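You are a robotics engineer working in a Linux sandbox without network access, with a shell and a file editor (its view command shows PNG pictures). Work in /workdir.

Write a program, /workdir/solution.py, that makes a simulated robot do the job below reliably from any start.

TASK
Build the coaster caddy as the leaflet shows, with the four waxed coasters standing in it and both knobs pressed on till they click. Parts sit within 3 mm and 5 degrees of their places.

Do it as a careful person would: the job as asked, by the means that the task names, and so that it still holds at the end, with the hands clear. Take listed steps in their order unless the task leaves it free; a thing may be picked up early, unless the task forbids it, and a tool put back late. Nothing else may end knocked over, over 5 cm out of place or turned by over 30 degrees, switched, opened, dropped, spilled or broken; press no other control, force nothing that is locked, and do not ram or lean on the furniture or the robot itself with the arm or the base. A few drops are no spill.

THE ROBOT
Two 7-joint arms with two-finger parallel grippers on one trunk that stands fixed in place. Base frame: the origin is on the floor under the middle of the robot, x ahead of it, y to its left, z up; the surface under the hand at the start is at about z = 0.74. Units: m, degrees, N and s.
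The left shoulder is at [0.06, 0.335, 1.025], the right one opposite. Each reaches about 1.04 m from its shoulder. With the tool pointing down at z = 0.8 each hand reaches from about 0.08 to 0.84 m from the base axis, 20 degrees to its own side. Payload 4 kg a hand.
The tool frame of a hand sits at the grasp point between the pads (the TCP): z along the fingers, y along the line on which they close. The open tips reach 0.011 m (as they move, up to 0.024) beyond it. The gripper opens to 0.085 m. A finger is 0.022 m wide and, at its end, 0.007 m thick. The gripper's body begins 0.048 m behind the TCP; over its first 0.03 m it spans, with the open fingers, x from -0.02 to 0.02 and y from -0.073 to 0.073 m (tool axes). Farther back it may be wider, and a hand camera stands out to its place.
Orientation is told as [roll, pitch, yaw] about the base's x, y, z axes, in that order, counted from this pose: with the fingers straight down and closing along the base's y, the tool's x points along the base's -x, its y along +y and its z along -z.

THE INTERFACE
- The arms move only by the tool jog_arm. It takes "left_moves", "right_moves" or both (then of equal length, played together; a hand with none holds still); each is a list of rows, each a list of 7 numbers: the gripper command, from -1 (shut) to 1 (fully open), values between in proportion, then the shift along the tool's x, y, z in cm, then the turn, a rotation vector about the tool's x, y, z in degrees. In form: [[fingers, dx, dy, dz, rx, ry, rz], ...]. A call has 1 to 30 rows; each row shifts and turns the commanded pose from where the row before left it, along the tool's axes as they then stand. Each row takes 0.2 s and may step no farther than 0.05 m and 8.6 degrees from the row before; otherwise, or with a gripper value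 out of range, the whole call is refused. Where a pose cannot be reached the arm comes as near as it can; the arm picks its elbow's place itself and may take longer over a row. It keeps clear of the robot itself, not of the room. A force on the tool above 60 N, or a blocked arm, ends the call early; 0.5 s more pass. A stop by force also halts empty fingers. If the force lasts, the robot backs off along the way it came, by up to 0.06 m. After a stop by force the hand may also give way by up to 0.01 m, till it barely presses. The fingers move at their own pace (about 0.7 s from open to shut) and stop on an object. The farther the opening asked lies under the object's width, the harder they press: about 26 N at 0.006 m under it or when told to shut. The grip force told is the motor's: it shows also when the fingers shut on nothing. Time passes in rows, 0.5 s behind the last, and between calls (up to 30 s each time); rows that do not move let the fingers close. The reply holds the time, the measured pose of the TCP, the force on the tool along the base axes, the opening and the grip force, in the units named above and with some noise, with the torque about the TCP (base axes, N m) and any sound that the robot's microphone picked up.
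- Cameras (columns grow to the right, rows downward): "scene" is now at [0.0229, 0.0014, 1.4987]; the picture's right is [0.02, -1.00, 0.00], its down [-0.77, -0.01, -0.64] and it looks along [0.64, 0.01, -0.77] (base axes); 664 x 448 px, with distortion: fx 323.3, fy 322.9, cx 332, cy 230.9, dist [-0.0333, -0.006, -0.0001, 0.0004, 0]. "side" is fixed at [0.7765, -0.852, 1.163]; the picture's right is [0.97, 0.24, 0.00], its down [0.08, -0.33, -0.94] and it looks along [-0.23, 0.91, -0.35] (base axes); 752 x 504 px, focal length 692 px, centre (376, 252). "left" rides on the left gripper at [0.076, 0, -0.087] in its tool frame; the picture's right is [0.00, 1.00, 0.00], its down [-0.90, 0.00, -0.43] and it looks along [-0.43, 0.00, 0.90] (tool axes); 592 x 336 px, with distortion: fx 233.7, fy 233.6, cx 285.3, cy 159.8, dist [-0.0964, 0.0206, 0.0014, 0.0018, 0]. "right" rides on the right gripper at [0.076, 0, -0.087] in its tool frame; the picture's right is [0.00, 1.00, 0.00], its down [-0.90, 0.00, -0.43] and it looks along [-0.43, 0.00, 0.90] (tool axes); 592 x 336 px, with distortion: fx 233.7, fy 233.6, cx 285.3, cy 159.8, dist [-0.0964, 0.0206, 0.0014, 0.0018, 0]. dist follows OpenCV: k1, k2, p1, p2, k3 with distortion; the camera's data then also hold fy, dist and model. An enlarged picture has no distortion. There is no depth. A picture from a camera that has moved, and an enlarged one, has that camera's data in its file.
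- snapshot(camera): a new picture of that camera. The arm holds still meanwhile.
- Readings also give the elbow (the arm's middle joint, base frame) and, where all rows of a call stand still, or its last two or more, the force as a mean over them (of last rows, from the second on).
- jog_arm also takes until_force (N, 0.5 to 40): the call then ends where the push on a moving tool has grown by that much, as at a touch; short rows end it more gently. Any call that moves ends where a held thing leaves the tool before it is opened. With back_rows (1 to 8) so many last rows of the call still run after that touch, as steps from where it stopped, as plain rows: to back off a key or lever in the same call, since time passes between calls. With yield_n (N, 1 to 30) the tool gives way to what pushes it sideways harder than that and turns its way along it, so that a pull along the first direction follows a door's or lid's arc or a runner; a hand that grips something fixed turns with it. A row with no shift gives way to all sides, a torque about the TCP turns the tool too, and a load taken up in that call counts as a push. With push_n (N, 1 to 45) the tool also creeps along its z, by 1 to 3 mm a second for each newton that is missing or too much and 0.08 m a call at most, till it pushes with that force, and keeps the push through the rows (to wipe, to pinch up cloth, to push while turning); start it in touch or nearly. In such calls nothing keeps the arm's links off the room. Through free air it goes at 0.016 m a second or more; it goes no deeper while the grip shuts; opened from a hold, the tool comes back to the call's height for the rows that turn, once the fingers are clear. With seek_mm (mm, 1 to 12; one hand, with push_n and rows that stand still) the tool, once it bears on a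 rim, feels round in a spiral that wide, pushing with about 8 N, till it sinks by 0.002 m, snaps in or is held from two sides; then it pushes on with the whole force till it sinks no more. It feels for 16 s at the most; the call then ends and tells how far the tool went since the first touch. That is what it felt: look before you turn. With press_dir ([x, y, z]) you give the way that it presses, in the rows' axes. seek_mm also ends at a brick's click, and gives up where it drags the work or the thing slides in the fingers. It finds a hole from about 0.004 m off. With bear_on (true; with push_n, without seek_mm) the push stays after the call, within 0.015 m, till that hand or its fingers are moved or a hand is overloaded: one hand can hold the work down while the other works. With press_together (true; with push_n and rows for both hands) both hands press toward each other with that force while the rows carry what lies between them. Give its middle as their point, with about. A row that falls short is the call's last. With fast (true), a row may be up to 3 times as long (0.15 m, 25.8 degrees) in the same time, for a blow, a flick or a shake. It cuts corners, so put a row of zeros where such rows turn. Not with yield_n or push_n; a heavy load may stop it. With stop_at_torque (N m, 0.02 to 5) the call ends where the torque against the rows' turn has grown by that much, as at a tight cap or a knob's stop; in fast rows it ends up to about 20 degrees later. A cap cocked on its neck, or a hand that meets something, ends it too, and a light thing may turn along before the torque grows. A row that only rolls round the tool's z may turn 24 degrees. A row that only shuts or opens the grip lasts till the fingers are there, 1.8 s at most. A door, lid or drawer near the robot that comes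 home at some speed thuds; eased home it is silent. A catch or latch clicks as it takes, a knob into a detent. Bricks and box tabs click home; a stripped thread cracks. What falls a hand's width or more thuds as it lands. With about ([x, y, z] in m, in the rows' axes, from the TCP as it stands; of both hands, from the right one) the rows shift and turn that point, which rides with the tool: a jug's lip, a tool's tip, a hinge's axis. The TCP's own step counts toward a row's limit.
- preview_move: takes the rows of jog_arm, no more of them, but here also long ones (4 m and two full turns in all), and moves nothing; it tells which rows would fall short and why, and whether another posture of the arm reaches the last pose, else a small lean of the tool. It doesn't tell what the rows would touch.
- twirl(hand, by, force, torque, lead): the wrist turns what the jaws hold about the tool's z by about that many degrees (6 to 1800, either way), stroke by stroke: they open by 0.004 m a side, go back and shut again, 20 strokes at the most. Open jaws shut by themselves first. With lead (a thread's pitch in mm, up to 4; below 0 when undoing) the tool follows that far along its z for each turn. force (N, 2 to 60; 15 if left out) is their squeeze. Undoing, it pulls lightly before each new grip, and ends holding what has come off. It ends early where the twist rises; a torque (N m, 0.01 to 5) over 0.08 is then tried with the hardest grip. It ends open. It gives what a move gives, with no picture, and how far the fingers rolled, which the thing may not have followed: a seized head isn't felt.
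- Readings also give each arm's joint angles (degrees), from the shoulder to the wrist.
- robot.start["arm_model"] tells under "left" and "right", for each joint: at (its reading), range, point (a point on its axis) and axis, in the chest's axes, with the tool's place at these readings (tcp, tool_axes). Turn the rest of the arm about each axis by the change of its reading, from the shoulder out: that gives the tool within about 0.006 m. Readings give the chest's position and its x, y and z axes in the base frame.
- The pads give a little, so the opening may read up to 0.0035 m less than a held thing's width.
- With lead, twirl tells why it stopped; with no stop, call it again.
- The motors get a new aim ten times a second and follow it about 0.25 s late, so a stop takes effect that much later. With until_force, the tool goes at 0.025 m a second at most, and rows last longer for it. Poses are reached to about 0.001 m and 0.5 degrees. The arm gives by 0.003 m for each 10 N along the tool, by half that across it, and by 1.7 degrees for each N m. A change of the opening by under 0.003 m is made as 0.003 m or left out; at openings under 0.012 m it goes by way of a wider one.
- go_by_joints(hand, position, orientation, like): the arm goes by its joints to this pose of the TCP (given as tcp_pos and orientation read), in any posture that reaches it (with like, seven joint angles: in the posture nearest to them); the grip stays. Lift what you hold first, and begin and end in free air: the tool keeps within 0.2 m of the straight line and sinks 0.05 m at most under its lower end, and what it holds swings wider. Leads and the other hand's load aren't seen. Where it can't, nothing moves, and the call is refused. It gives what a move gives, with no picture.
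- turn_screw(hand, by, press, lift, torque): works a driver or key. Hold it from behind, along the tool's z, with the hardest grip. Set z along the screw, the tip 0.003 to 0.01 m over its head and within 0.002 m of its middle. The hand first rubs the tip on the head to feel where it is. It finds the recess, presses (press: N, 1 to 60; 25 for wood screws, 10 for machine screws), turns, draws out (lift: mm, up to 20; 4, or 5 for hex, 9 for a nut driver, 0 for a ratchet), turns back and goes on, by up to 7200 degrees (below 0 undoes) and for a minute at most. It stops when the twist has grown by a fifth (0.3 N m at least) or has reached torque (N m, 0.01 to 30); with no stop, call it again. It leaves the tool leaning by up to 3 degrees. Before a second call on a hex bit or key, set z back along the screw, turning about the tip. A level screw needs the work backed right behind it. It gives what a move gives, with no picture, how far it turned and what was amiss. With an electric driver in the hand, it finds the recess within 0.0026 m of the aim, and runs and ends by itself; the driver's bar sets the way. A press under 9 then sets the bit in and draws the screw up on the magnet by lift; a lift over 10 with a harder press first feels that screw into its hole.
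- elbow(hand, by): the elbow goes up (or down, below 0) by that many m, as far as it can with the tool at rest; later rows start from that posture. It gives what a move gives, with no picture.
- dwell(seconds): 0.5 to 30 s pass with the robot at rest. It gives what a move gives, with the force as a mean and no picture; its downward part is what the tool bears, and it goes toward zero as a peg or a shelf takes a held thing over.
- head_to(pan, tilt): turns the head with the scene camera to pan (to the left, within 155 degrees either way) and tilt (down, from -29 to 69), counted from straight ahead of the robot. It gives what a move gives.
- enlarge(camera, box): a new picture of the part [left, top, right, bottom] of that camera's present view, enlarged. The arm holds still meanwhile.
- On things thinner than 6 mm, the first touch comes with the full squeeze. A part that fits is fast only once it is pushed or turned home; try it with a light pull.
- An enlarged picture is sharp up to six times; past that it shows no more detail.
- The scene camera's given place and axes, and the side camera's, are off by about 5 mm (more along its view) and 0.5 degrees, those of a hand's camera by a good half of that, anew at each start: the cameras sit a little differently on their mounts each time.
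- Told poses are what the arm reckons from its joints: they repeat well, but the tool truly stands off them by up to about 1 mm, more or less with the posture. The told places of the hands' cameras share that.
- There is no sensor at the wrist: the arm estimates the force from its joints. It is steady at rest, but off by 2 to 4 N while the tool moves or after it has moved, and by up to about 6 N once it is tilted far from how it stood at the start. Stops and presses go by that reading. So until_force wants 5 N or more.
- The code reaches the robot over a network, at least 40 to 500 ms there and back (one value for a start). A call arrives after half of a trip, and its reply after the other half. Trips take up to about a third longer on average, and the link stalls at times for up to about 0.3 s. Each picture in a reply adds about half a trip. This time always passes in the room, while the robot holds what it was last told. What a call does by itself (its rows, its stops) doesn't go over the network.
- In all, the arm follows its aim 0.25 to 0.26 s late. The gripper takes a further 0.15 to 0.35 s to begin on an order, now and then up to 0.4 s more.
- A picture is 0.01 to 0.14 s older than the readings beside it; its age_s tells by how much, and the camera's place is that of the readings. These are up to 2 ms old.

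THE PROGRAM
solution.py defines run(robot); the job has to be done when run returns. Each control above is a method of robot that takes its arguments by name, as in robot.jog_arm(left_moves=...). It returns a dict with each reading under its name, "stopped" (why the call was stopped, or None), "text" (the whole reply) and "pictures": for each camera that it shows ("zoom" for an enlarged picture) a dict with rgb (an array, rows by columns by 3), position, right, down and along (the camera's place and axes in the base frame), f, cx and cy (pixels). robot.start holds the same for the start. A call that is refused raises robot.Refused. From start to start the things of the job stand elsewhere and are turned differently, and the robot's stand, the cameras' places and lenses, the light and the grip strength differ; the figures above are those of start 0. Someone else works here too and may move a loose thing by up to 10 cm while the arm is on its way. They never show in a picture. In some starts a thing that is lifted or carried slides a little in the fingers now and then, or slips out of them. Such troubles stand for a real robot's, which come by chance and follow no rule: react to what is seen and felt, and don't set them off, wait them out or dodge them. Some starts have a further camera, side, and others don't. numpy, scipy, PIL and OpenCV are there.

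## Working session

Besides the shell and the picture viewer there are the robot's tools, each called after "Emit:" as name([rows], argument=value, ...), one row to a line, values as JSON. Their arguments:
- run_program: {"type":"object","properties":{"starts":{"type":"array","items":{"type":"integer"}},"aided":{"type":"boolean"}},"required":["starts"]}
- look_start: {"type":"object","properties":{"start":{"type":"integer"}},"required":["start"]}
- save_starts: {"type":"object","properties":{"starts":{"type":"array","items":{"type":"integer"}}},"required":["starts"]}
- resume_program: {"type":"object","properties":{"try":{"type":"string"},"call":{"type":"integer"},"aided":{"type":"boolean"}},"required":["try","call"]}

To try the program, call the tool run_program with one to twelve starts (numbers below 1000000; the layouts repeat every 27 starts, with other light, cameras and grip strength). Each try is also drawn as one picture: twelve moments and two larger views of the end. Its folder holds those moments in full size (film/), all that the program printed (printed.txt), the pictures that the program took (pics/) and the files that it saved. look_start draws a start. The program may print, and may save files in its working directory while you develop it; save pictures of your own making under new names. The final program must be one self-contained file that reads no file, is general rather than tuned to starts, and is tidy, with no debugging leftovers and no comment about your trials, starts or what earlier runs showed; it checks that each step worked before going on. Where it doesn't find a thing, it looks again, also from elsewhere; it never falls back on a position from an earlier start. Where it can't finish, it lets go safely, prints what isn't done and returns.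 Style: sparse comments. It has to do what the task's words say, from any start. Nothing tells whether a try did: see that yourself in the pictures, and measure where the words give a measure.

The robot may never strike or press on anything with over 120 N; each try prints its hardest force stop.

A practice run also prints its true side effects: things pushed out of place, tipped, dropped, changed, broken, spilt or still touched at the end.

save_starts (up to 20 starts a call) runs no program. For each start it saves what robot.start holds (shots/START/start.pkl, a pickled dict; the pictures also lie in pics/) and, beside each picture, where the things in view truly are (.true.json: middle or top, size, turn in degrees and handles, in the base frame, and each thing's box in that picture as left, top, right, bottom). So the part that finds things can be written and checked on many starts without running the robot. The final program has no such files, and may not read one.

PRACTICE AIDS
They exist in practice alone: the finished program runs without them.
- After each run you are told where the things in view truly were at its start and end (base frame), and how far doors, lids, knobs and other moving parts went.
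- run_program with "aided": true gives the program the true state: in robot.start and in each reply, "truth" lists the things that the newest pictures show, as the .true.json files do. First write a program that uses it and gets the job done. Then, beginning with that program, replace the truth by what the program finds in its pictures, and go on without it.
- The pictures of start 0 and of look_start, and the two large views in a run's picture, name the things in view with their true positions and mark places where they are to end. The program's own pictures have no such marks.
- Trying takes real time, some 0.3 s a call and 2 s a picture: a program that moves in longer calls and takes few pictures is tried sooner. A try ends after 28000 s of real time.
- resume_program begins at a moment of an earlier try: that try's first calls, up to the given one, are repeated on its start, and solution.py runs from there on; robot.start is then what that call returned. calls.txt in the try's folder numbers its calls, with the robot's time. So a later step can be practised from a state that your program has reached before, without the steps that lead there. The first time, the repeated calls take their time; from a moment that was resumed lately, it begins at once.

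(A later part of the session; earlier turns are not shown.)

```bash
cd /workdir && cat dev/p1_geom.py dev/p2_vision.py
```

```text
"""Builds the coaster caddy: end pieces, rails, coasters, handle bar, knobs.

Parts are found by fitting their edges to pictures. Lengths are in m and angles in
degrees; only the drawings of the kit and of the hand are in mm.
"""
from dataclasses import dataclass, field
from functools import cached_property, lru_cache
from itertools import product

import cv2
import numpy as np
from scipy import ndimage, sparse
from scipy.spatial import ConvexHull
from scipy.spatial.transform import Rotation

MM = 1e-3
TABLE = 0.74
DOWN = np.diag([-1.0, 1.0, -1.0, 1.0])
UP = np.array([0.0, 0.0, 1.0])


class Trouble(Exception):
    """A step didn't work."""


# ---------------------------------------------------------------- poses

def pose(p=(0, 0, 0), yaw=0.0, pitch=0.0, roll=0.0):
    T = np.eye(4)
    T[:3, :3] = Rotation.from_euler("xyz", [roll, pitch, yaw], degrees=True).as_matrix()
    T[:3, 3] = p
    return T


def twist(v):
    """The pose for a shift (m) and a rotation vector (radians)."""
    T = np.eye(4)
    T[:3, :3] = Rotation.from_rotvec(v[3:]).as_matrix()
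    T[:3, 3] = v[:3]
    return T


def untwist(T):
    return np.r_[T[:3, 3], Rotation.from_matrix(T[:3, :3]).as_rotvec()]


def inverse(T):
    return np.linalg.inv(T)


def apply(T, points):
    return np.asarray(points, float) @ T[:3, :3].T + T[:3, 3]


def shifted(T, by):
    T = T.copy()
    T[:3, 3] += by
    return T


def raised(T, by):
    return shifted(T, by * UP)


def heading(T):
    return np.degrees(np.arctan2(-T[0, 1], T[1, 1]))


def wrap(angle):
    return (angle + 180) % 360 - 180


def norm(v):
    return np.linalg.norm(v, axis=-1)


def unit(v):
    return v / np.maximum(norm(v), 1e-12)[..., None]


def gap(A, B):
    """Distance and angle between two poses."""
    v = untwist(inverse(A) @ B)
    return norm(v[:3]), np.degrees(norm(v[3:]))


# ---------------------------------------------------------------- shapes

EDGE = np.dtype([("at", float, 3), ("along", float, 3), ("n1", float, 3), ("n2", float, 3),
                 ("bevel", float), ("smooth", bool), ("share", float)])


class Solid:
    """A convex body: its planes, and points along its edges."""

    def __init__(self, planes, wire):
        self.planes, self.wire = planes, wire
        self.centre = (wire.min(0) + wire.max(0)) / 2
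        self.radius = norm(wire - self.centre).max()

    @classmethod
    def around(cls, corners):
        points = np.asarray(corners, float) * MM
        hull = ConvexHull(points)
        wire = [points[hull.vertices]]
        for a, b, _, _ in hull_edges(hull):
            wire.append(np.linspace(a, b, int(norm(b - a) / 0.006) + 2)[1:-1])
        return cls(np.unique(hull.equations.round(7), axis=0), np.vstack(wire))

    def moved(self, T):
        normals = self.planes[:, :3] @ T[:3, :3].T
        return Solid(np.c_[normals, self.planes[:, 3] - normals @ T[:3, 3]], apply(T, self.wire))

    def distance(self, points):
        return (points @ self.planes[:, :3].T + self.planes[:, 3]).max(1)

    def hides(self, points, eye):
        near = points @ self.planes[:, :3].T + self.planes[:, 3]
        far = self.planes[:, :3] @ eye + self.planes[:, 3]
        with np.errstate(divide="ignore", invalid="ignore"):
            cross = near / (near - far)
        enter = np.where(near > 0, np.where(far < 0, cross, 2.0), 0.0).max(1)
        leave = np.where((near <= 0) & (far > 0), cross, 1.0).min(1)
        return enter < leave


def hull_edges(hull):
    for i, face in enumerate(hull.simplices):
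        for k, j in enumerate(hull.neighbors[i]):
            n1, n2 = hull.equations[i, :3], hull.equations[j, :3]
            if j > i and n1 @ n2 < 0.99999:
                a, b = hull.points[np.delete(face, k)]
                yield a, b, n1, n2


def edge(a, b, n1, n2, bevel=0.0, smooth=False):
    length = norm(b - a)
    count = max(1, int(length / 0.004))
    marks = np.zeros(count, EDGE)
    marks["at"] = a + np.outer((np.arange(count) + 0.5) / count, b - a)
    marks["along"], marks["n1"], marks["n2"] = (b - a) / length, n1, n2
    marks["bevel"], marks["smooth"] = bevel * MM, smooth
    marks["share"] = min(1.0, length / 0.004) / np.sqrt(count)
    return marks


class Shape:
    """Solids, which hide and obstruct, and marks along the edges that show in pictures."""

    def __init__(self, solids=(), marks=()):
        self.solids = list(solids)
        self.marks = np.concatenate([np.zeros(0, EDGE), *marks])

    def __add__(self, other):
        return Shape(self.solids + other.solids, [self.marks, other.marks])

    def moved(self, T):
        marks = self.marks.copy()
        marks["at"] = apply(T, marks["at"])
        for name in ("along", "n1", "n2"):
            marks[name] = marks[name] @ T[:3, :3].T
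        return Shape([s.moved(T) for s in self.solids], [marks])

    def points(self):
        return np.vstack([s.wire for s in self.solids])

    def distance(self, points):
        return np.min([s.distance(points) for s in self.solids], 0)


def lift_outline(outline, level, axis):
    return np.insert(np.asarray(outline, float), axis, level, axis=1)


def slab(outline, lo, hi, axis=2):
    corners = np.vstack([lift_outline(outline, lo, axis), lift_outline(outline, hi, axis)])
    return Shape([Solid.around(corners)])


def rims(outline, lo, hi, axis=2, bevel=0.6, hole=False):
    """The edges of an anticlockwise outline drawn out from lo to hi, or the mouth of a hole."""
    flat = np.asarray(outline, float)
    run = unit(np.roll(flat, -1, 0) - flat)
    out = lift_outline(run[:, ::-1] * [1, -1], 0, axis) * (-1 if hole else 1)
    low, high = (lift_outline(flat, level, axis) * MM for level in (lo, hi))
    cap, marks = np.eye(3)[axis], []
    for i in range(len(flat)):
        marks.append(edge(high[i], high[(i + 1) % len(flat)], cap, out[i], bevel))
        if hole:
            continue
        marks.append(edge(low[i], low[(i + 1) % len(flat)], -cap, out[i], bevel))
        if run[i - 1, 0] * run[i, 1] > run[i - 1, 1] * run[i, 0]:
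            marks.append(edge(low[i], high[i], out[i - 1], out[i], smooth=out[i - 1] @ out[i] > 0.8))
    return Shape(marks=marks)


def prism(outline, lo, hi, axis=2, bevel=0.6):
    return slab(outline, lo, hi, axis) + rims(outline, lo, hi, axis, bevel)


def rectangle(x0, x1, y0, y1):
    return [(x0, y0), (x1, y0), (x1, y1), (x0, y1)]


def circle(radius, x=0.0, sides=16):
    turn = np.arange(sides) * 2 * np.pi / sides
    return np.c_[x + radius * np.cos(turn), radius * np.sin(turn)]


def rounded(half_x, half_y, radius):
    return [(sx * (half_x - radius) + radius * np.cos(a), sy * (half_y - radius) + radius * np.sin(a))
            for k, (sx, sy) in enumerate([(1, 1), (-1, 1), (-1, -1), (1, -1)])
            for a in np.radians(90 * k + np.array([0, 30, 60, 90]))]


def mirrored(half):
    return half + [(-x, z) for x, z in reversed(half)]


def lathe(profile):
    corners = np.vstack([lift_outline(circle(r), z, 2) for r, z in profile])
    marks = [edge(*e, smooth=True) for e in hull_edges(ConvexHull(corners * MM))]
    return Shape([Solid.around(corners)], marks)


def total(shapes):
    return sum(shapes, Shape())


def clearance(one, other, limit=0.03):
    """The least distance between two shapes, told only up to the limit."""
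    if not one.solids or not other.solids:
        return limit
    centres = [np.array([s.centre for s in shape.solids]) for shape in (one, other)]
    radii = [np.array([s.radius for s in shape.solids]) for shape in (one, other)]
    bound = norm(centres[0][:, None] - centres[1]) - radii[0][:, None] - radii[1]
    for i, j in zip(*np.nonzero(bound < limit)):
        a, b = one.solids[i], other.solids[j]
        if b.distance(a.centre[None])[0] - a.radius < limit:
            limit = min(limit, a.distance(b.wire).min(), b.distance(a.wire).min())
    return limit


# ---------------------------------------------------------------- the kit
# Each part has x along its length, y through its gripped width and z up.

def draw_base():
    pockets = [rectangle(x - 8, x + 8, -48.1, 48.1) for x in (-39, -13, 13, 39)]
    pockets += [rectangle(x - 6.4, x + 6.4, -25.4, 25.4) for x in (-66, 66)]
    return prism(rounded(86, 68, 5), -20, 0) + total(rims(p, 0, 0, bevel=1.1, hole=True) for p in pockets)


def draw_end():
    side = [(25, -13.5), (25, 0), (67, 0), (67, 36), (60.5, 36), (60.5, 24), (49.5, 24), (49.5, 36),
            (43.5, 42), (15, 112), (15, 132)]
    pieces = [rectangle(-25, 25, -13.5, 0), rectangle(-67, 67, 0, 24), rectangle(60.5, 67, 24, 36),
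              rectangle(-67, -60.5, 24, 36), mirrored(side[6:9]), mirrored(side[8:10]), mirrored(side[9:])]
    peg = lathe([(4.5, 132), (4.5, 153), (3.5, 154)])
    return total(slab(p, -6, 6, 1) for p in pieces) + rims(mirrored(side), -6, 6, 1) + peg


def draw_rail():
    side = [(59.5, 0), (59.5, 8), (72.5, 8), (72.5, 0), (84, 0), (84, 22)]
    return slab(rectangle(-84, 84, 0, 22), -5, 5, 1) + rims(mirrored(side), -5, 5, 1)


def draw_coaster():
    wood = prism(rectangle(-47.5, 47.5, 0, 95), -7.5, 4.5, 1, 0.8)
    cork = prism(rectangle(-46.5, 46.5, 1, 94), 4.5, 7.5, 1, 0.0)
    shape = wood + cork
    return Shape(shape.solids, [shape.marks[abs(shape.marks["at"][:, 1] - 0.0045) > 1e-6]])


def draw_bar():
    holes = [rims(circle(5, x, 12), 12, 12, bevel=0.8, hole=True) for x in (-66, 66)]
    return prism(rounded(82, 13, 8), 0, 12) + total(holes)


SHAPES = {"base": draw_base(), "end piece": draw_end(), "rail": draw_rail(), "coaster": draw_coaster(),
          "handle bar": draw_bar(), "knob": lathe([(10, 0), (10, 16), (8, 20), (4, 22)]),
          "rack": prism(rounded(57, 89, 5), -20, 0), "stand": prism(rounded(57, 51, 5), -20, 0),
          "leaflet": prism([(0, 0), (193, 0), (134, 265)], -210, 210, 0, 0.0)}


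@lru_cache(maxsize=None)
def draw_hand(opening):
    """The gripper, its camera and the wrist in the tool frame, at an opening in whole mm."""
    y = opening / 2
    z = np.sqrt(57 ** 2 - (y - 6.3) ** 2) - 57
    pivot = np.array([57 + opening * 0.12, -66 - opening * 0.2])
    outlines = [(11, rectangle(y, y + 6.5, z - 13.5, z + 24)),
                (7.5, [(y, z - 20), (y + 13, z - 20), (y + 13, z + 12), (y + 11, z + 17.5), (y, z + 17.5)]),
                (13.5, [(y + 1, z - 17), (y + 15, z - 16), (y + 31, z - 22), (y + 28, z - 33), (y + 1, z - 30)]),
                (19.5, [(y + 1, z - 24), (y + 13, z - 24), (19, -84), (7, -84)]),
                (17, [(y + 20, z - 30), (y + 31, z - 24), pivot + (7, 0), pivot + (0, -7), (35, -82), (33, -60)])]
    parts = [slab(np.array(o, float) * [side, 1], -half, half, 0) for side in (1, -1) for half, o in outlines]
    camera = [(65, -93), (87, -83), (98, -106), (77, -116)]
    parts += [slab(mirrored([(19, -49), (42, -80), (38, -102)]), -17, 17, 0),
              slab(circle(39, sides=8), -160, -100), slab(circle(48, sides=8), -330, -160),
              slab(rectangle(-55, -30, -14, 14), -121, -83), slab(rectangle(20, 82, -46, 46), -185, -150),
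              slab(camera, -14, 14, 1), slab([(38, -120), (75, -103), (77, -112), (38, -129)], -6, 6, 1)]
    return total(parts)


def hand_shape(opening):
    return draw_hand(int(round(opening / MM)))


def finger_shape(opening):
    return Shape(hand_shape(opening).solids[:10])


def draw_pads():
    """The edges of the fully open pads that the hand's camera sees best."""
    outline = [(-11, -26.5), (11, -26.5), (11, 8.5), (8.5, 11), (-8.5, 11), (-11, 8.5)]
    pads = total(prism(outline, lo, lo + 5.2, 1, 0.0) for lo in (43.8, -49))
    rubber = total(prism(outline, lo, lo + 1.3, 1, 0.0) for lo in (42.5, -43.8))
    x, y, z = rubber.marks["at"].T / MM
    grey, dark = pads.marks["at"][:, 0] > 10.9 * MM, (abs(y) < 42.6) & (z > -14) & (x < 8.5)
    return Shape(pads.solids + rubber.solids, [pads.marks[grey], rubber.marks[dark]])


# ---------------------------------------------------------------- pictures

BENCH = np.array([(x, y, TABLE) for x in np.arange(0.16, 1.0, 0.007) for y in np.arange(-0.66, 0.46, 0.007)])


def camera_pose(position, right, down, along):
    T = pose(position)
    T[:3, :3] = Rotation.from_matrix(np.transpose([right, down, along])).as_matrix()
    return T


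class Picture:
    def __init__(self, data, T=None, hand=Shape()):
        self.data, self.hand = data, hand
        self.T = camera_pose(data["position"], data["right"], data["down"], data["along"]) if T is None else T
        self.focal = np.array([data["f"], data.get("fy") or data["f"]])
        self.middle = np.array([data["cx"], data["cy"]]) - 0.5
        self.lens = np.zeros(5) if data.get("dist") is None else np.asarray(data["dist"], float)
        rgb = np.asarray(data["rgb"], np.float32)
        self.size = np.array(rgb.shape[1::-1])
        r, g, b = cv2.split(np.log(cv2.GaussianBlur(rgb, (0, 0), 0.7) + 8))
        self.tones = cv2.merge([g, 2.0 * (r - g), g - b])

    @property
    def eye(self):
        return self.T[:3, 3]

    def project(self, points):
        v = (points - self.eye) @ self.T[:3, :3]
        depth = np.maximum(v[..., 2], 1e-3)
        x, y = v[..., 0] / depth, v[..., 1] / depth
        k1, k2, p1, p2, k3 = self.lens
        r = np.minimum(x * x + y * y, 2.5)
        gain = 1 + r * (k1 + r * (k2 + r * k3))
        bent = [x * gain + 2 * p1 * x * y + p2 * (r + 2 * x * x), y * gain + p1 * (r + 2 * y * y) + 2 * p2 * x * y]
        return np.stack(bent, -1) * self.focal + self.middle

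    def onto(self, pixels, height):
        """Where the rays through these pixels meet a level plane."""
        bent = ((np.asarray(pixels, float) - self.middle) / self.focal).reshape(-1, 1, 2)
        flat = cv2.undistortPoints(bent, np.eye(3), self.lens).reshape(-1, 2)
        rays = np.c_[flat, np.ones(len(flat))] @ self.T[:3, :3].T
        return self.eye + rays * ((height - self.eye[2]) / np.minimum(rays[:, 2:], -1e-3))

    def inside(self, pixels, margin=3):
        return ((pixels >= margin) & (pixels <= self.size - 1 - margin)).all(-1)

    def pixel_size(self, point):
        return (point - self.eye) @ self.T[:3, 2] / self.focal[0]

    def hidden(self, points, screens):
        hidden = np.zeros(len(points), bool)
        for solid in self.hand.solids + screens.solids:
            hidden |= solid.hides(points, self.eye)
        return hidden

    def visible(self, shape, screens):
        """The marks of a placed shape that this camera sees, moved onto their bevels."""
        m = shape.marks
        view = self.eye - m["at"]
        f1, f2 = (m["n1"] * view).sum(1), (m["n2"] * view).sum(1)
        outline = f1 * f2 < 0
        keep = outline | ((f1 > 0) & (f2 > 0) & ~m["smooth"])
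        keep &= self.inside(self.project(m["at"])) & (abs((unit(view) * m["along"]).sum(1)) < 0.97)
        m, f1, f2, outline = m[keep], f1[keep], f2[keep], outline[keep]
        blocked = self.hidden(m["at"] + (m["n1"] + m["n2"]) * 0.0004, screens + shape)
        back = np.where(outline, np.where((f1 > 0) == (f1 + f2 > 0), 1.0, 0.0), 0.5)[:, None]
        m["at"] -= m["bevel"][:, None] * (back * m["n1"] + (1 - back) * m["n2"])
        return m[~blocked]

    def normals(self, marks):
        """The marks' pixels, and the directions along and across their edges there."""
        pixels = self.project(marks["at"])
        along = (self.project(marks["at"] + marks["along"] * MM) - pixels)
        return pixels, along, unit(along)[:, ::-1] * [1, -1]

    def edges_near(self, marks, reach):
        """Offsets (pixels) and strengths of the tone changes across each mark."""
        pixels, along, across = self.normals(marks)
        offsets = np.arange(-reach - 1.5, reach + 1.6, 0.5)
        line = pixels[:, None] + offsets[:, None] * across[:, None]
        tones = sum(sample(self.tones, line + k * along[:, None]) for k in (-1.0, -0.5, 0.0, 0.5, 1.0)) / 5
        slope = norm(tones[:, 2:] - tones[:, :-2])
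        left, mid, right = slope[:, :-2], slope[:, 1:-1], slope[:, 2:]
        peak = (mid > left) & (mid >= right)
        exact = offsets[2:-2] + 0.25 * (left - right) / np.minimum(left - 2 * mid + right, -1e-9)
        return across, np.where(peak, exact, 0.0), np.where(peak, mid, 0.0)

    def edge_map(self, blur):
        """How clearly an edge of each of eight directions runs near each pixel."""
        gx, gy = (cv2.Sobel(self.tones, cv2.CV_32F, *d, scale=0.125) for d in ((1, 0), (0, 1)))
        xx, xy, yy = (gx * gx).sum(2), (gx * gy).sum(2), (gy * gy).sum(2)
        energy = xx + yy + 1e-9
        clear = energy / (energy + 0.035 ** 2)
        size = 2 * int(round(blur / 2)) + 1
        disc = cv2.getStructuringElement(cv2.MORPH_ELLIPSE, (size, size))
        layers = []
        for a in np.arange(8) * np.pi / 8:
            match = (xx * np.cos(a) ** 2 + 2 * xy * np.cos(a) * np.sin(a) + yy * np.sin(a) ** 2) / energy
            layers.append(cv2.GaussianBlur(cv2.dilate((clear * match ** 4).astype(np.float32), disc), (0, 0), blur / 2))
        return np.array(layers)

    @cached_property
    def woods(self):
        """How much each pixel looks like pale wood or walnut, judged against the green bench."""
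        pixels = self.project(BENCH)
        tones = sample(self.tones, pixels[None, self.inside(pixels)])[0]
        tones = tones[tones[:, 0] > np.percentile(tones[:, 0], 30)]
        bench = np.median(tones[tones[:, 1] <= np.percentile(tones[:, 1], 15)], 0)
        red, yellow = (self.tones[..., 1] - bench[1]) / 2, self.tones[..., 2] - bench[2]
        wood = ramp(red, 0.15, 0.25) * ramp(yellow, 0.0, 0.1) * ramp(red, 0.85, 0.7)
        return {"pale": wood * ramp(red - yellow, 0.22, 0.14) * ramp(yellow, 1.1, 0.9),
                "walnut": wood * ramp(red - yellow, 0.1, 0.18) * ramp(red, 0.28, 0.38)}

    def without(self, image, shape):
        image = image.copy()
        for solid in self.hand.solids + shape.solids:
            ahead = solid.wire[self.pixel_size(solid.wire) > 2e-5]
            if len(ahead) > 2:
                cv2.fillConvexPoly(image, cv2.convexHull(self.project(ahead).clip(-3000, 3000).astype(np.int32)), 0)
        return image


def ramp(values, zero, one):
    return np.clip((values - zero) / (one - zero), 0, 1).astype(np.float32)


def sample(image, pixels):
    pixels = pixels.astype(np.float32)
    return cv2.remap(image, pixels[..., 0], pixels[..., 1], cv2.INTER_LINEAR, borderMode=cv2.BORDER_REPLICATE)


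# ---------------------------------------------------------------- fitting

def spread(x, y, z, roll, pitch, yaw):
    """Standard deviations of a pose along its own axes, from mm and degrees."""
    return np.maximum(np.r_[np.array([x, y, z]) * MM, np.radians([roll, pitch, yaw])], 1e-6)


@dataclass
class Guess:
    """A shape at a pose that a fit may change by about its spread."""
    shape: Shape
    T: np.ndarray
    spread: np.ndarray
    change: np.ndarray = field(default_factory=lambda: np.zeros(6))
    error: np.ndarray = None
    support: float = 0.0
    match: float = 0.0
    seen: int = 0
    score: float = 0.0

    def placed(self):
        return self.shape.moved(self.T)


def measure(picture, guess, placed, screens, window):
    """For each visible mark: pixels per twist of the guess, offset to its edge, noise and weight."""
    marks = picture.visible(placed, screens)
    guess.seen, guess.support, guess.match = len(marks), 0.0, 0.0
    if not len(marks):
        return np.zeros((0, 6)), np.zeros(0), np.zeros(0), np.zeros(0)
    at, axes = marks["at"], guess.T[:3, :3]
    size = picture.pixel_size(at)
    width = np.maximum(window / size, 1.2)
    across, found, strength = picture.edges_near(marks, min(np.ceil(2 * np.median(width)), 40))
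    best = np.arange(len(marks)), (np.sqrt(strength) * np.exp(-0.5 * (found / width[:, None]) ** 2)).argmax(1)
    found, strength = found[best], strength[best]
    here = picture.project(at)
    slopes = np.stack([((picture.project(at + d) - here) * across).sum(1) / 1e-4 for d in np.eye(3) * 1e-4], 1)
    levers = np.c_[slopes @ axes, np.cross(at - guess.T[:3, 3], slopes) @ axes]
    noise = np.hypot(0.25, 0.00025 / size)
    guess.support = np.mean((strength > 0.02) & (abs(found) < 2.5 * noise))
    clear = strength ** 2 / (strength ** 2 + 0.03 ** 2)
    guess.match = np.average(clear * np.exp(-0.25 * (found / noise) ** 2), weights=marks["share"])
    return levers, found, np.maximum(noise, width / 3), clear * marks["share"] / noise ** 2


def fit(picture, guesses, screens=Shape(), reach=0.004):
    """Moves the guesses till their edges lie on the picture's edges."""
    for window in [reach * 0.55 ** k for k in range(9) if reach * 0.55 ** k > 0.001] + [0.001, 0.0008]:
        placed = [g.placed() for g in guesses]
        for i, guess in enumerate(guesses):
            others = total(placed[:i] + placed[i + 1:]) + screens
            levers, found, noise, weight = measure(picture, guess, placed[i], others, window)
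            prior, move = guess.spread ** -2.0, np.zeros(6)
            for soft in (3.0, 2.0, 1.5, 1.5):
                w = weight / (1 + ((found - levers @ move) / (soft * noise)) ** 2) ** 2
                information = levers.T @ (levers * w[:, None]) + np.diag(prior)
                move = np.linalg.solve(information, levers.T @ (w * found) - prior * guess.change)
            guess.T, guess.change = guess.T @ twist(move), guess.change + move
            guess.error = np.sqrt(np.diag(np.linalg.inv(information)))
    return guesses[0]


def search(picture, shape, T, span, turn, screens=Shape(), step=0.002):
    """The shift in T's own x and y, and the turn about its z, that best lay the shape on edges."""
    layers = picture.edge_map(max(1.5, step / picture.pixel_size(T[:3, 3])))
    grid = np.arange(-int(span / step), int(span / step) + 1) * step
    shifts = np.array([(x, y, 0.0) for x in grid for y in grid if np.hypot(x, y) <= span]) @ T[:3, :3].T
    angle = np.degrees(1.5 * step / max(norm(shape.marks["at"][:, :2]).max(), step))
    best = (0.0, T)
    for yaw in np.arange(-int(turn / angle), int(turn / angle) + 1) * angle:
        turned = T @ pose(yaw=yaw)
        marks = picture.visible(shape.moved(turned), screens)
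        if len(marks) < 6:
            continue
        marks = marks[::1 + len(marks) // 160]
        across = picture.normals(marks)[2]
        layer = np.round(np.arctan2(across[:, 1], across[:, 0]) * 8 / np.pi).astype(int) % 8
        pixels = picture.project(marks["at"] + shifts[:, None]).round().astype(int)
        x, y = np.clip(pixels, 0, picture.size - 1).transpose(2, 0, 1)
        scores = (layers[layer, y, x] * picture.inside(pixels)) @ marks["share"] / marks["share"].sum()
        if scores.max() > best[0]:
            best = (scores.max(), shifted(turned, shifts[scores.argmax()]))
    return best


def probes(shape):
    """Points inside a shape, and a level ring round it."""
    corners = shape.points()
    cloud = np.random.default_rng(0).uniform(corners.min(0) - 0.02, corners.max(0) + 0.02, (6000, 3))
    core = cloud[shape.distance(cloud) < -0.002][:60]
    cloud[:, 2] = core[:, 2].mean()
    return core, cloud[abs(shape.distance(cloud) - 0.013) < 0.003][:40]


def likeness(picture, image, points, places):
    pixels = picture.project(points + places[:, None])
    return (sample(image, pixels) * picture.inside(pixels, 0)).mean(1)


def detect(picture, shape, wood, rest, screens, body=None, turn=180):
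    """The best fit of a shape that lies anywhere on the bench as rest shows, or None.

    The body is the part of the shape that is made of that wood. Its colour
    proposes poses, and the edges judge them.
    """
    image = picture.without(picture.woods[wood], screens)
    core, ring = probes((body or shape).moved(rest))
    places = BENCH - (0, 0, TABLE)
    pixels = picture.project(places + core.mean(0))
    near = sample(cv2.dilate(image, np.ones((9, 9))), pixels[None])[0]
    places = places[(near > 0.5) & picture.inside(pixels)]
    proposals = []
    for yaw in np.arange(0, turn, 6) if len(places) else []:
        R = pose(yaw=yaw)
        scores = likeness(picture, image, apply(R, core), places) - 0.6 * likeness(picture, image, apply(R, ring), places)
        proposals += [(scores[i], pose(places[i], yaw)) for i in np.argsort(-scores)[:40] if scores[i] > 0.3]
    best, tried = None, []
    for _, P in sorted(proposals, key=lambda proposal: -proposal[0]):
        if len(tried) < 5 and all(d > 0.02 or 20 < a < turn - 20 for d, a in (gap(P, Q) for Q in tried)):
            tried.append(P)
            guess = refit(picture, shape, P @ rest, screens, 0.012, 8 if turn > 6 else 0)
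            colour = likeness(picture, image, apply(guess.T @ inverse(rest), core), np.zeros((1, 3)))[0]
            guess.score = guess.support * colour
            if guess.seen > 8 and guess.score > (best.score if best else 0.4):
                best = guess
    return best


def refit(picture, shape, T, screens, span, turn):
    """Fits a shape that lies level, within this span and turn of T."""
    upright = pose(T[:3, 3])
    guess = Guess(shape.moved(inverse(upright) @ T), upright, spread(5, 5, 0.7, 0.2, 0.2, 2 if turn else 0))
    if span:
        guess.T = search(picture, guess.shape, upright, span, turn, screens)[1]
    fit(picture, [guess], screens, 0.003)
    guess.shape, guess.T = shape, pose((*guess.T[:2, 3], T[2, 3]), heading(guess.T)) @ inverse(upright) @ T
    return guess


def shown(picture, shape, screens):
    """The share of a placed shape that nothing hides."""
    core = probes(shape)[0]
    return np.mean(picture.inside(picture.project(core), 10) & ~picture.hidden(core, screens))


def wood_share(picture, shape, wood, screens):
    core = probes(shape)[0]
    core = core[picture.inside(picture.project(core)) & ~picture.hidden(core, screens)]
    return likeness(picture, picture.woods[wood], core, np.zeros((1, 3)))[0] if len(core) > 5 else 0.0


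def follow_slide(picture, shape, P, tool_pose, screens):
    """The pose of a part that was last known at P between the pads, and may have slid down or turned there."""
    across = tool_pose[:3, 1]
    down = unit(across * across[2] - UP)
    pad = camera_pose(apply(tool_pose, (0, 0, 0.014)), np.cross(across, -down), across, -down)
    local = shape.moved(inverse(pad) @ P)
    local.marks["share"] *= np.where(abs(local.marks["along"][:, 1]) > 0.9, 2.0, 0.5)  # the ends tell the most
    turns = (0,) if len(shape.solids) == 1 and shape.solids[0].radius < 0.02 else (0, -3, 3, -6, 6, -9, 9, -13, 13)
    tries = []
    for z, pitch in product((0, -3.5, -7, -11, 3.5), turns):
        guess = Guess(local, pad @ pose((0, 0, z * MM), pitch=pitch), spread(1, 0.4, 3, 0.4, 2 * (len(turns) > 1), 0.3))
        fit(picture, [guess], screens, 0.002)
        x, _, z, _, pitch, _ = untwist(inverse(pad) @ guess.T)
        guess.moved = norm(apply(guess.T, local.points()) - apply(pad, local.points())).max() > 0.003
        guess.score = guess.match - guess.moved * (0.03 + 0.01 * (x / MM) ** 2 + 0.004 * abs(np.degrees(pitch)) + 15 * max(z, 0))
        tries.append(guess)
    best = max(tries, key=lambda guess: guess.score)
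    if not best.moved:
        best = fit(picture, [Guess(local, pad, spread(0, 0.4, 0, 0.3, 0, 0.3))], screens, 0.002)
    return best.T @ inverse(pad) @ P
```

```bash
cd /workdir && cat dev/p3_arm.py dev/p4_kit.py
```

```text
# ---------------------------------------------------------------- the arms

CAMERA = camera_pose((0.076, 0, -0.087), (0, 1, 0), (-0.903, 0, -0.43), (-0.43, 0, 0.903))
OPEN = 0.085
TIP = 0.024
UPPER_ARM, FOREARM = 0.421, 0.314
STRIDE = 0.01
SLACK = spread(0.7, 0.7, 0.7, 0.3, 0.3, 0.3)  # between the commanded and the reached pose


def tool(p, yaw, lean=0.0):
    """A tool pose; a lean above 0 tips the wrist toward the camera's side."""
    return pose(p, yaw, -lean) @ DOWN


def wrist(T):
    return T[:3, 3] - 0.31 * T[:3, 2]


def swing_and_yaw(T):
    axis = np.cross(-UP, T[:3, 2])
    swing = unit(axis) * np.arctan2(norm(axis), -T[2, 2])
    return swing, heading(twist(np.r_[0, 0, 0, -swing]) @ T)


def line(A, B, step, turn=7.0):
    """The poses on the straight way from A to B, without A."""
    distance, angle = gap(A, B)
    count = int(max(1, np.ceil(distance / step), np.ceil(angle / turn)))
    v = untwist(inverse(A) @ B)
    return [A @ twist(v * k / count) for k in range(1, count + 1)]


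def paced(poses, step):
    """The same way in even steps, without its first pose."""
    effort = np.cumsum([0.0] + [max(d / step, a / 7.0, 1e-6) for d, a in map(gap, poses, poses[1:])])
    at = np.interp(np.linspace(0, effort[-1], int(effort[-1]) + 2)[1:], effort, np.arange(len(poses)))
    below = np.minimum(at.astype(int), len(poses) - 2)
    return [poses[i] @ twist(untwist(inverse(poses[i]) @ poses[i + 1]) * (s - i)) for i, s in zip(below, at)]


def rows_along(start, path, command):
    steps = [untwist(inverse(A) @ B) for A, B in zip([start] + path, path)]
    return [[command] + np.r_[v[:3] * 100, np.degrees(v[3:])].tolist() for v in steps]


class Relief:
    """A height map of obstacles round a level frame, each with its margin to the sides."""
    CELL, HALF, OVER = 0.002, 400, 0.018

    def __init__(self, frame, *groups):
        self.frame = frame
        self.top = np.zeros((2 * self.HALF,) * 2, np.float32)
        for shape, margin in groups:
            top = np.zeros_like(self.top)
            for solid in shape.solids:
                inside = np.zeros(top.shape, np.uint8)
                cv2.fillConvexPoly(inside, cv2.convexHull(self.cells(solid.wire)[:, ::-1].astype(np.int32)), 1)
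                i, j = np.nonzero(inside)
                under = apply(frame, np.c_[i - self.HALF, j - self.HALF, 0 * i] * self.CELL)[:, :2]
                roof = solid.planes[solid.planes[:, 2] > 0.05]
                top[i, j] = np.maximum(top[i, j], (-(under @ roof[:, :2].T + roof[:, 3]) / roof[:, 2]).min(1))
            disc = cv2.getStructuringElement(cv2.MORPH_ELLIPSE, (2 * round(margin / self.CELL) + 1,) * 2)
            self.top = np.maximum(self.top, cv2.dilate(top, disc))

    def cells(self, points):
        return np.round(apply(inverse(self.frame), points)[..., :2] / self.CELL).astype(int) + self.HALF

    def levels(self, points, places):
        """How high these points must be lifted to pass over it, when shifted to each of a grid of places."""
        points = points[np.argsort(points[:, 2])]
        cells = self.cells(points + places[0, 0])
        skip = round(STRIDE / self.CELL)
        rows, columns = (skip * np.arange(n) for n in places.shape[:2])
        level = np.zeros(places.shape[:2])
        for n in np.unique(cells // (2, 2), axis=0, return_index=True)[1]:
            strip = self.top.take(cells[n, 0] + rows, 0, mode="clip").take(cells[n, 1] + columns, 1, mode="clip")
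            level = np.maximum(level, strip - points[n, 2])
        return level + self.OVER


class Arm:
    def __init__(self, robot, side):
        self.robot, self.side = robot, side
        self.sign = 1 if side == "left" else -1
        self.shoulder = np.array([0.06, 0.335 * self.sign, 1.025])
        self.rest = tool((0.13, 0.75 * self.sign, 1.08), 130 * self.sign)
        self.command = 1.0
        self.camera = CAMERA
        self.note(robot.start)
        self.aim = self.T

    def note(self, reply):
        roll, pitch, yaw = reply[self.side + "_orientation"]
        self.T = pose(reply[self.side + "_tcp_pos"], yaw, pitch, roll) @ DOWN
        self.width = reply[self.side + "_gripper_width"]
        self.force = np.array(reply[self.side + "_force"])
        self.joints = reply[self.side + "_joint angles"]
        self.reply = reply

    def azimuth(self, T):
        x, y, _ = wrist(T) - self.shoulder
        return np.degrees(np.arctan2(y, x))

    def winding(self, T, about=165):
        """The tool's yaw against the arm's own direction; the wrist turns through 0 to 360."""
        turn = self.sign * (swing_and_yaw(T)[1] - self.azimuth(T))
        return about + wrap(turn - about)

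    def strain(self, T):
        """0 well within reach, 1 at its limit."""
        reach = wrist(T) - self.shoulder
        distance, turn = norm(reach), self.winding(T)
        bend = np.arccos(np.clip((distance ** 2 + FOREARM ** 2 - UPPER_ARM ** 2) / (2 * distance * FOREARM), -1, 1))
        rise = np.arcsin(reach[2] / distance) - bend
        fold = np.degrees(np.arccos(np.r_[unit(reach[:2]) * np.cos(rise), np.sin(rise)] @ T[:3, 2]))
        return max(0.0, (distance - 0.67) / 0.055, (0.34 - distance) / 0.07, (10 - turn) / 28, (turn - 310) / 40, (fold - 98) / 16)

    def turns(self, A, B, shares, from_here):
        """Orientations between those of A and B, the way that the wrist can turn."""
        (swing_a, _), (swing_b, _) = swing_and_yaw(A), swing_and_yaw(B)
        turn_a = self.winding(A, 180 - self.joints[6]) if from_here else self.winding(A)
        yaw_a, yaw_b = self.azimuth(A) + self.sign * turn_a, self.azimuth(B) + self.sign * self.winding(B)
        return [twist(np.r_[0, 0, 0, swing_a + s * (swing_b - swing_a)]) @ tool((0, 0, 0), yaw_a + s * (yaw_b - yaw_a))
                for s in shares]

    def sweep(self, A, B, from_here=True):
        """The poses from A to B, round the shoulder."""
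        ends = np.array([A[:3, 3], B[:3, 3]]) - self.shoulder
        shares = np.linspace(0, 1, 25)
        places = ends[0] + np.outer(shares, ends[1] - ends[0])
        places[:, :2] = unit(places[:, :2]) * np.maximum(norm(places[:, :2]), min(0.32, *norm(ends[:, :2])))[:, None]
        return paced([shifted(R, p + self.shoulder) for R, p in zip(self.turns(A, B, shares, from_here), places)], 0.035)

    def lowest_way(self, A, B, body, relief, from_here):
        """The way from A to over B that keeps a body low over a relief.

        Returns its poses, how many of them lead up to its last roomy place, and its cost.
        """
        fine = self.turns(A, B, np.linspace(0, 1, 9), from_here)
        turns = self.turns(A, B, np.linspace(0, 1, int(8 * gap(*fine[:2])[1] / 7) + 2), from_here)
        frame = pose((*B[:2, 3], 0), heading(relief.frame))
        start = apply(inverse(frame), A[:3, 3])[:2] / STRIDE
        first = np.floor(np.minimum(start, 0)).astype(int) - 22
        size = np.ceil(np.maximum(start, 0)).astype(int) + 23 - first
        places = apply(frame, np.pad((np.moveaxis(np.indices(size), 0, -1) + first) * STRIDE, ((0, 0), (0, 0), (0, 1))))
        level = np.array([relief.levels(apply(R, body.points()), places) for R in turns])
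        level[1:-1] = ndimage.maximum_filter(level, (1, 3, 3))[1:-1]
        roomy = ndimage.maximum_filter(level, (1, 3, 3))
        reach = np.array([norm(places + z[..., None] * UP + wrist(R) - self.shoulder) for R, z in zip(turns, level)])
        toll = 1 + ((level + roomy) / 2 - level.min()) / 0.03 + (np.maximum(abs(reach - 0.51) - 0.15, 0) / 0.02) ** 2
        index = np.arange(level.size).reshape(level.shape)
        links = []
        for move in product((0, 1), (-1, 0, 1), (-1, 0, 1)):
            here, there = (tuple(slice(max(m, 0), n + min(m, 0)) for m, n in zip(way, level.shape)) for way in (-np.array(move), move))
            cost = STRIDE * norm(np.array(move)) * (toll[here] + toll[there]) / 2 + abs(level[here] - level[there])
            links += [np.c_[cost.ravel(), index[there].ravel(), index[here].ravel()]] if any(move) else []
        cost, there, here = np.vstack(links).T
        graph = sparse.csr_matrix((cost, (there.astype(int), here.astype(int))), (level.size,) * 2)
        left, onward = sparse.csgraph.dijkstra(graph, indices=index[(-1, *-first)], return_predecessors=True)
        i, j = np.floor(start).astype(int) - first
        nodes = [min(index[0, i:i + 2, j:j + 2].ravel(), key=lambda node: left[node] + level.flat[node])]
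        while onward[nodes[-1]] >= 0:
            nodes.append(onward[nodes[-1]])
        k, i, j = np.unravel_index(nodes, level.shape)
        need = ndimage.maximum_filter1d(level[k, i, j], 3)
        need[0], need[-1] = max(need[0], A[2, 3]), max(need[-1], B[2, 3])
        count = np.arange(len(nodes))
        z = (need - 0.012 * abs(count[:, None] - count)).max(1)
        way = [shifted(turns[k[n]], places[i[n], j[n]] + z[n] * UP) for n in count]
        rise = line(A, raised(A, z[0] - A[2, 3]), 0.006)
        return rise + way, len(rise) + max(count[roomy[k, i, j] < z + 0.002], default=0) + 1, left[nodes[0]]

    def can_follow(self, path):
        path = path[::-(len(path) // 30 + 1)][::-1]
        try:
            reply = self.robot.preview_move(**{self.side + "_moves": rows_along(self.aim, path, self.command)})
        except self.robot.Refused:
            return False
        return "fall short" not in reply["text"]

    def jog(self, path, **options):
        """One call. Its rows count from the commanded pose, which is followed here as aim."""
        self.note(self.robot.jog_arm(**{self.side + "_moves": rows_along(self.aim, path, self.command)}, **options))
        lag = untwist(inverse(self.T) @ path[-1])
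        if "row's line" in self.reply["text"]:
            way = [T for A, B in zip([self.aim] + path, path) for T in line(A, B, 0.0003)]
            self.aim = min(way, key=lambda T: norm(T[:3, 3] - self.T[:3, 3]))
        elif self.reply["stopped"] or norm(lag[:3]) > 0.004:
            self.aim = self.T
        elif "until_force" in options or gap(self.aim, path[-1])[0] < 0.001:
            self.aim = path[-1]
        else:
            self.aim = self.T @ twist(np.clip(0.7 * lag, -SLACK, SLACK))
        return self.reply["stopped"]

    def follow(self, path, **options):
        """Goes through these poses; returns why it stopped early, or None."""
        for first in range(0, len(path), 27):
            chunk = path[first:first + 27]
            chunk = (line(self.aim, chunk[0], 0.048, 8.3) + chunk[1:])[:30]
            stopped = self.jog(chunk, **options)
            if stopped or "out of reach" in self.reply["text"]:
                return stopped or "the pose is out of reach"
        return None

    def grip(self, opening):
        self.command = float(np.clip(2 * opening / OPEN - 1, -1, 1))
        self.jog([self.aim] * 2)

    def look(self):
        self.note(self.robot.dwell(seconds=0.5))
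        data = self.robot.snapshot(camera=self.side)["pictures"][self.side]
        return Picture(data, self.T @ self.camera, finger_shape(self.width).moved(self.T))

    def calibrate(self, picture):
        """Finds how the camera sits on the hand, from the open pads."""
        pads = draw_pads().moved(inverse(CAMERA))
        tries = [Guess(pads, picture.T @ pose((0, 0, z)), spread(1.6, 1.6, 6, 0.17, 0.17, 0.17)) for z in (0, -0.006, 0.006)]
        best = max((fit(picture, [guess], reach=0.005) for guess in tries), key=lambda guess: guess.support)
        self.camera = CAMERA @ inverse(best.T) @ picture.T
        return best.support


# ---------------------------------------------------------------- the steps of the leaflet

@dataclass(eq=False)
class Grip:
    cost: float
    T: np.ndarray  # the tool in the frame of the held part
    rock: np.ndarray  # how the part tips as the fingers close


@dataclass(eq=False)
class Kind:
    name: str
    wood: str
    width: float  # between the fingers
    seats: list  # on the base
    hover: float  # this far over its seat it is still free
    gates: dict  # heights over the seat (mm) where it may catch, with its play there in x and y (mm)
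    grips: list
    turns: tuple = (0, 180)
    tilts: tuple = (0,)
    slope: float = 0.0  # it goes in with one end this much lower
    proud: float = 0.0065  # stopped higher over its seat, it isn't home

    @property
    def shape(self):
        return SHAPES[self.name]


def grip_at(x, z, yaw, lean, roll=0, best=0, cost=0.0):
    """The grip with the middle of the finger tips at x, z (mm) of a part."""
    T = pose(yaw=yaw) @ tool((x * MM, 0, z * MM), 0, lean)
    rock = pose((0, 0, 0.011), roll=roll) @ pose((0, 0, -0.011))
    return Grip(cost + abs(lean - best) / 40 + 0.3 * (lean < 0) + abs(roll) / 10, shifted(T, -TIP * T[:3, 2]), rock)


def sine(angle):
    return np.sin(np.radians(angle))


def low_grips(floor, yaws, shifts=(0,), rolls=(0,)):
    return [grip_at(x + 3 * sine(lean), floor + 8 * abs(sine(lean)) + 12 * abs(sine(roll)), yaw, lean, roll, cost=abs(x) / 60)
            for yaw, x, roll, lean in product(yaws, shifts, rolls, (0, 12, 24, 36, -12, -24, -36))]


END = Kind("end piece", "pale", 0.012, [pose((x * MM, 0, 0), 90) for x in (-66, 66)], 0.030, {13.5: (0.9, 0.7)},
           [grip_at(20 * sine(lean), 99, yaw, lean) for yaw in (0, 180) for lean in (0, 12, 22, 32, -12, -22, -32)])
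RAIL = Kind("rail", "walnut", 0.010, [pose((0, y * MM, 0.016)) for y in (-55, 55)], 0.040,
            {23.5: (9, 0.6), 16: (9, 0.6), 11.5: (0.5, 1.5), 4.5: (0.5, 1.5)},
            low_grips(5, (0, 180), (0, -25, 25), (0, -9, 9, -18, 18)), slope=3.0, proud=0.0018)
COASTER = Kind("coaster", "pale", 0.015, [pose((x * MM, 0, -0.014), 90) for x in (-39, -13, 13, 39)], 0.070,
               {52: (2.3, 9), 14: (0.9, 0.45)},
               [grip_at(x, 80, yaw, lean, best=20) for yaw in (0, 180)
                for x, lean in ((-33, 30), (-35, 20), (-36, 10), (0, 0), (33, -30), (35, -20))], tilts=(0, -2, 2))
BAR = Kind("handle bar", "walnut", 0.026, [pose((0, 0, 0.132))], 0.040, {22: (1.0, 1.0)}, low_grips(2.5, (0, 180), (0, -25, 25)))
KNOB = Kind("knob", "walnut", 0.020, [pose((x * MM, 0, 0.144)) for x in (-66, 66)], 0.034, {10: (0.8, 0.8)},
            low_grips(4, range(0, 360, 30)), turns=tuple(range(0, 360, 30)), proud=0.0045)
STEPS = [END, RAIL, COASTER, BAR, KNOB]
LOW_THINGS = slab(rectangle(-100, 1400, -900, 900), 700, TABLE / MM + 12)
HOLDERS = {"rack": (COASTER, [pose((0, y * MM, -0.015)) for y in (-69, -23, 23, 69)]),
           "stand": (END, [pose((0, y * MM, 0)) for y in (-32, 32)])}


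@dataclass(eq=False)
class Part:
    kind: Kind
    T: np.ndarray
    rough: bool = True

    def placed(self):
        return self.kind.shape.moved(self.T)


class Bench:
    """What is known of the things on the bench."""

    def __init__(self):
        self.base = None
        self.rough = {"base", "rack", "stand"}
        self.fixed = {}
        self.row = None  # the frame of the line of holders
        self.keep_off = Shape()
        self.loose = []
        self.fitted = []  # parts with their poses on the base

    def caddy(self, without=None):
        return SHAPES["base"] + total(part.placed() for part in self.fitted if part is not without)

    def free_seats(self, kind):
        taken = [part.T for part in self.fitted if part.kind is kind]
        return [S for S in kind.seats if all(gap(S, T)[0] > 0.005 for T in taken)]

    def missing(self, kind):
        return len(self.free_seats(kind)) - sum(part.kind is kind for part in self.loose)

    def things(self, *without):
        """The shapes of all that is known, but for those parts and names."""
        shapes = [SHAPES[name].moved(T) for name, T in self.fixed.items() if name not in without]
        shapes += [part.placed() for part in self.loose if part not in without]
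        if self.base is not None and "base" not in without:
            shapes.append(self.caddy().moved(self.base))
        return total(shapes)

    def relief(self, *without):
        exact = [name for name in ("base", "rack", "stand") if name not in self.rough]
        racked = [part for part in self.loose if part.kind.wood == "pale" and not part.rough]
        others = [item for item in (*self.fixed, "base", *self.loose) if item not in exact + racked]
        return Relief(pose((*self.base[:2, 3], 0), heading(self.base)), (self.things(*others, *without), 0.007),
                      (self.things(*exact, *racked, *without) + self.keep_off + LOW_THINGS, 0.02))

    def lay_out(self, picture):
        """Finds the base, the holders with their parts, and the leaflet."""
        self.base, self.fixed, self.loose = None, {}, []
        if not self.find_base(picture):
            return False
        for name, (kind, slots) in HOLDERS.items():
            body = total(kind.shape.moved(S) for S in slots)
            found = detect(picture, SHAPES[name] + body, kind.wood, pose((0, 0, TABLE + 0.02)), self.things(), body)
            if not found:
                return False
            self.fixed[name] = found.T
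            self.loose += [Part(kind, found.T @ S) for S in slots]
        along = self.fixed["stand"][:3, 3] - self.fixed["rack"][:3, 3]
        for part in self.loose:
            if part.T[:3, 1] @ along > 0:  # the cork faces away from the stand
                part.T = part.T @ pose(yaw=180)
        self.row = row = pose((*self.fixed["stand"][:2, 3], TABLE), np.degrees(np.arctan2(along[1], along[0])))
        self.fixed["leaflet"] = search(picture, SHAPES["leaflet"], row @ pose((-0.225, 0.103, 0)), 0.09, 6,
                                       self.things(), 0.004)[1]
        # Beyond the stand are the hoses, valves and sign of another job; behind the bench is a wall.
        zones = [(165, 500, -220, 50, 16), (160, 500, 50, 200, 130), (190, 500, 160, 200, 420), (-600, 500, 320, 360, 600)]
        self.keep_off = total(slab(rectangle(*zone[:4]), 0, zone[4]) for zone in zones).moved(row)
        return True

    def find_base(self, picture):
        found = detect(picture, self.caddy(), "pale", pose((0, 0, TABLE + 0.02)), self.things("base"), SHAPES["base"],
                       360 if self.fitted else 180)
        if found:
            self.base = found.T
        return bool(found)

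    def find_loose(self, picture, rough):
        for kind in (BAR, RAIL, KNOB):
            for _ in range(self.missing(kind)):
                found = detect(picture, kind.shape, kind.wood, pose((0, 0, TABLE)), self.things(), turn=6 if kind is KNOB else 180)
                if not found:
                    break
                self.loose.append(Part(kind, found.T, rough))

    def check_base(self, picture, screens=Shape()):
        """Follows the caddy in a hand's picture; False if it should show there and doesn't."""
        screens = screens + self.things("base")
        if len(picture.visible(self.caddy().moved(self.base), screens)) < 80:
            return True
        for span in (0.025,) if "base" in self.rough else (0.0, 0.025):
            found = refit(picture, self.caddy(), self.base, screens, span, 6)
            if found.support > 0.5:
                self.base = found.T
                self.rough.discard("base")
                return True
        return self.find_base(picture)

    def check_holders(self, picture):
        for name, (kind, _) in HOLDERS.items():
            T = self.fixed[name]
            parts = [part for part in self.loose if part.kind is kind and part.rough]
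            shape = SHAPES[name] + total(part.placed() for part in parts).moved(inverse(T))
            screens = self.things(name, *parts)
            if name in self.rough and len(picture.visible(shape.moved(T), screens)) > 150:
                found = refit(picture, shape, T, screens, 0.022, 4)
                if found.support > 0.5:
                    self.fixed[name] = found.T
                    self.rough.discard(name)
                    for part in parts:
                        part.T, part.rough = found.T @ inverse(T) @ part.T, False

    def check_part(self, picture, part):
        screens = self.things(part)
        for span in (0.025,) if part.rough else (0.0, 0.012):
            found = refit(picture, part.kind.shape, part.T, screens, span, 0 if part.kind is KNOB else 8)
            if found.seen > 8 and found.support * wood_share(picture, found.placed(), part.kind.wood, screens) > 0.42:
                part.T, part.rough = found.T, False
                return True
        return False

    def update(self, picture, wanted=None):
        """Follows all that a hand's picture shows well, and drops what is no longer there."""
        self.check_holders(picture)
        base_seen = self.check_base(picture)
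        for part in list(self.loose):
            if part is wanted or (part.kind.wood == "walnut" and shown(picture, part.placed(), self.things(part)) > 0.8):
                if not self.check_part(picture, part):
                    self.loose.remove(part)
        self.find_loose(picture, False)
        return base_seen
```

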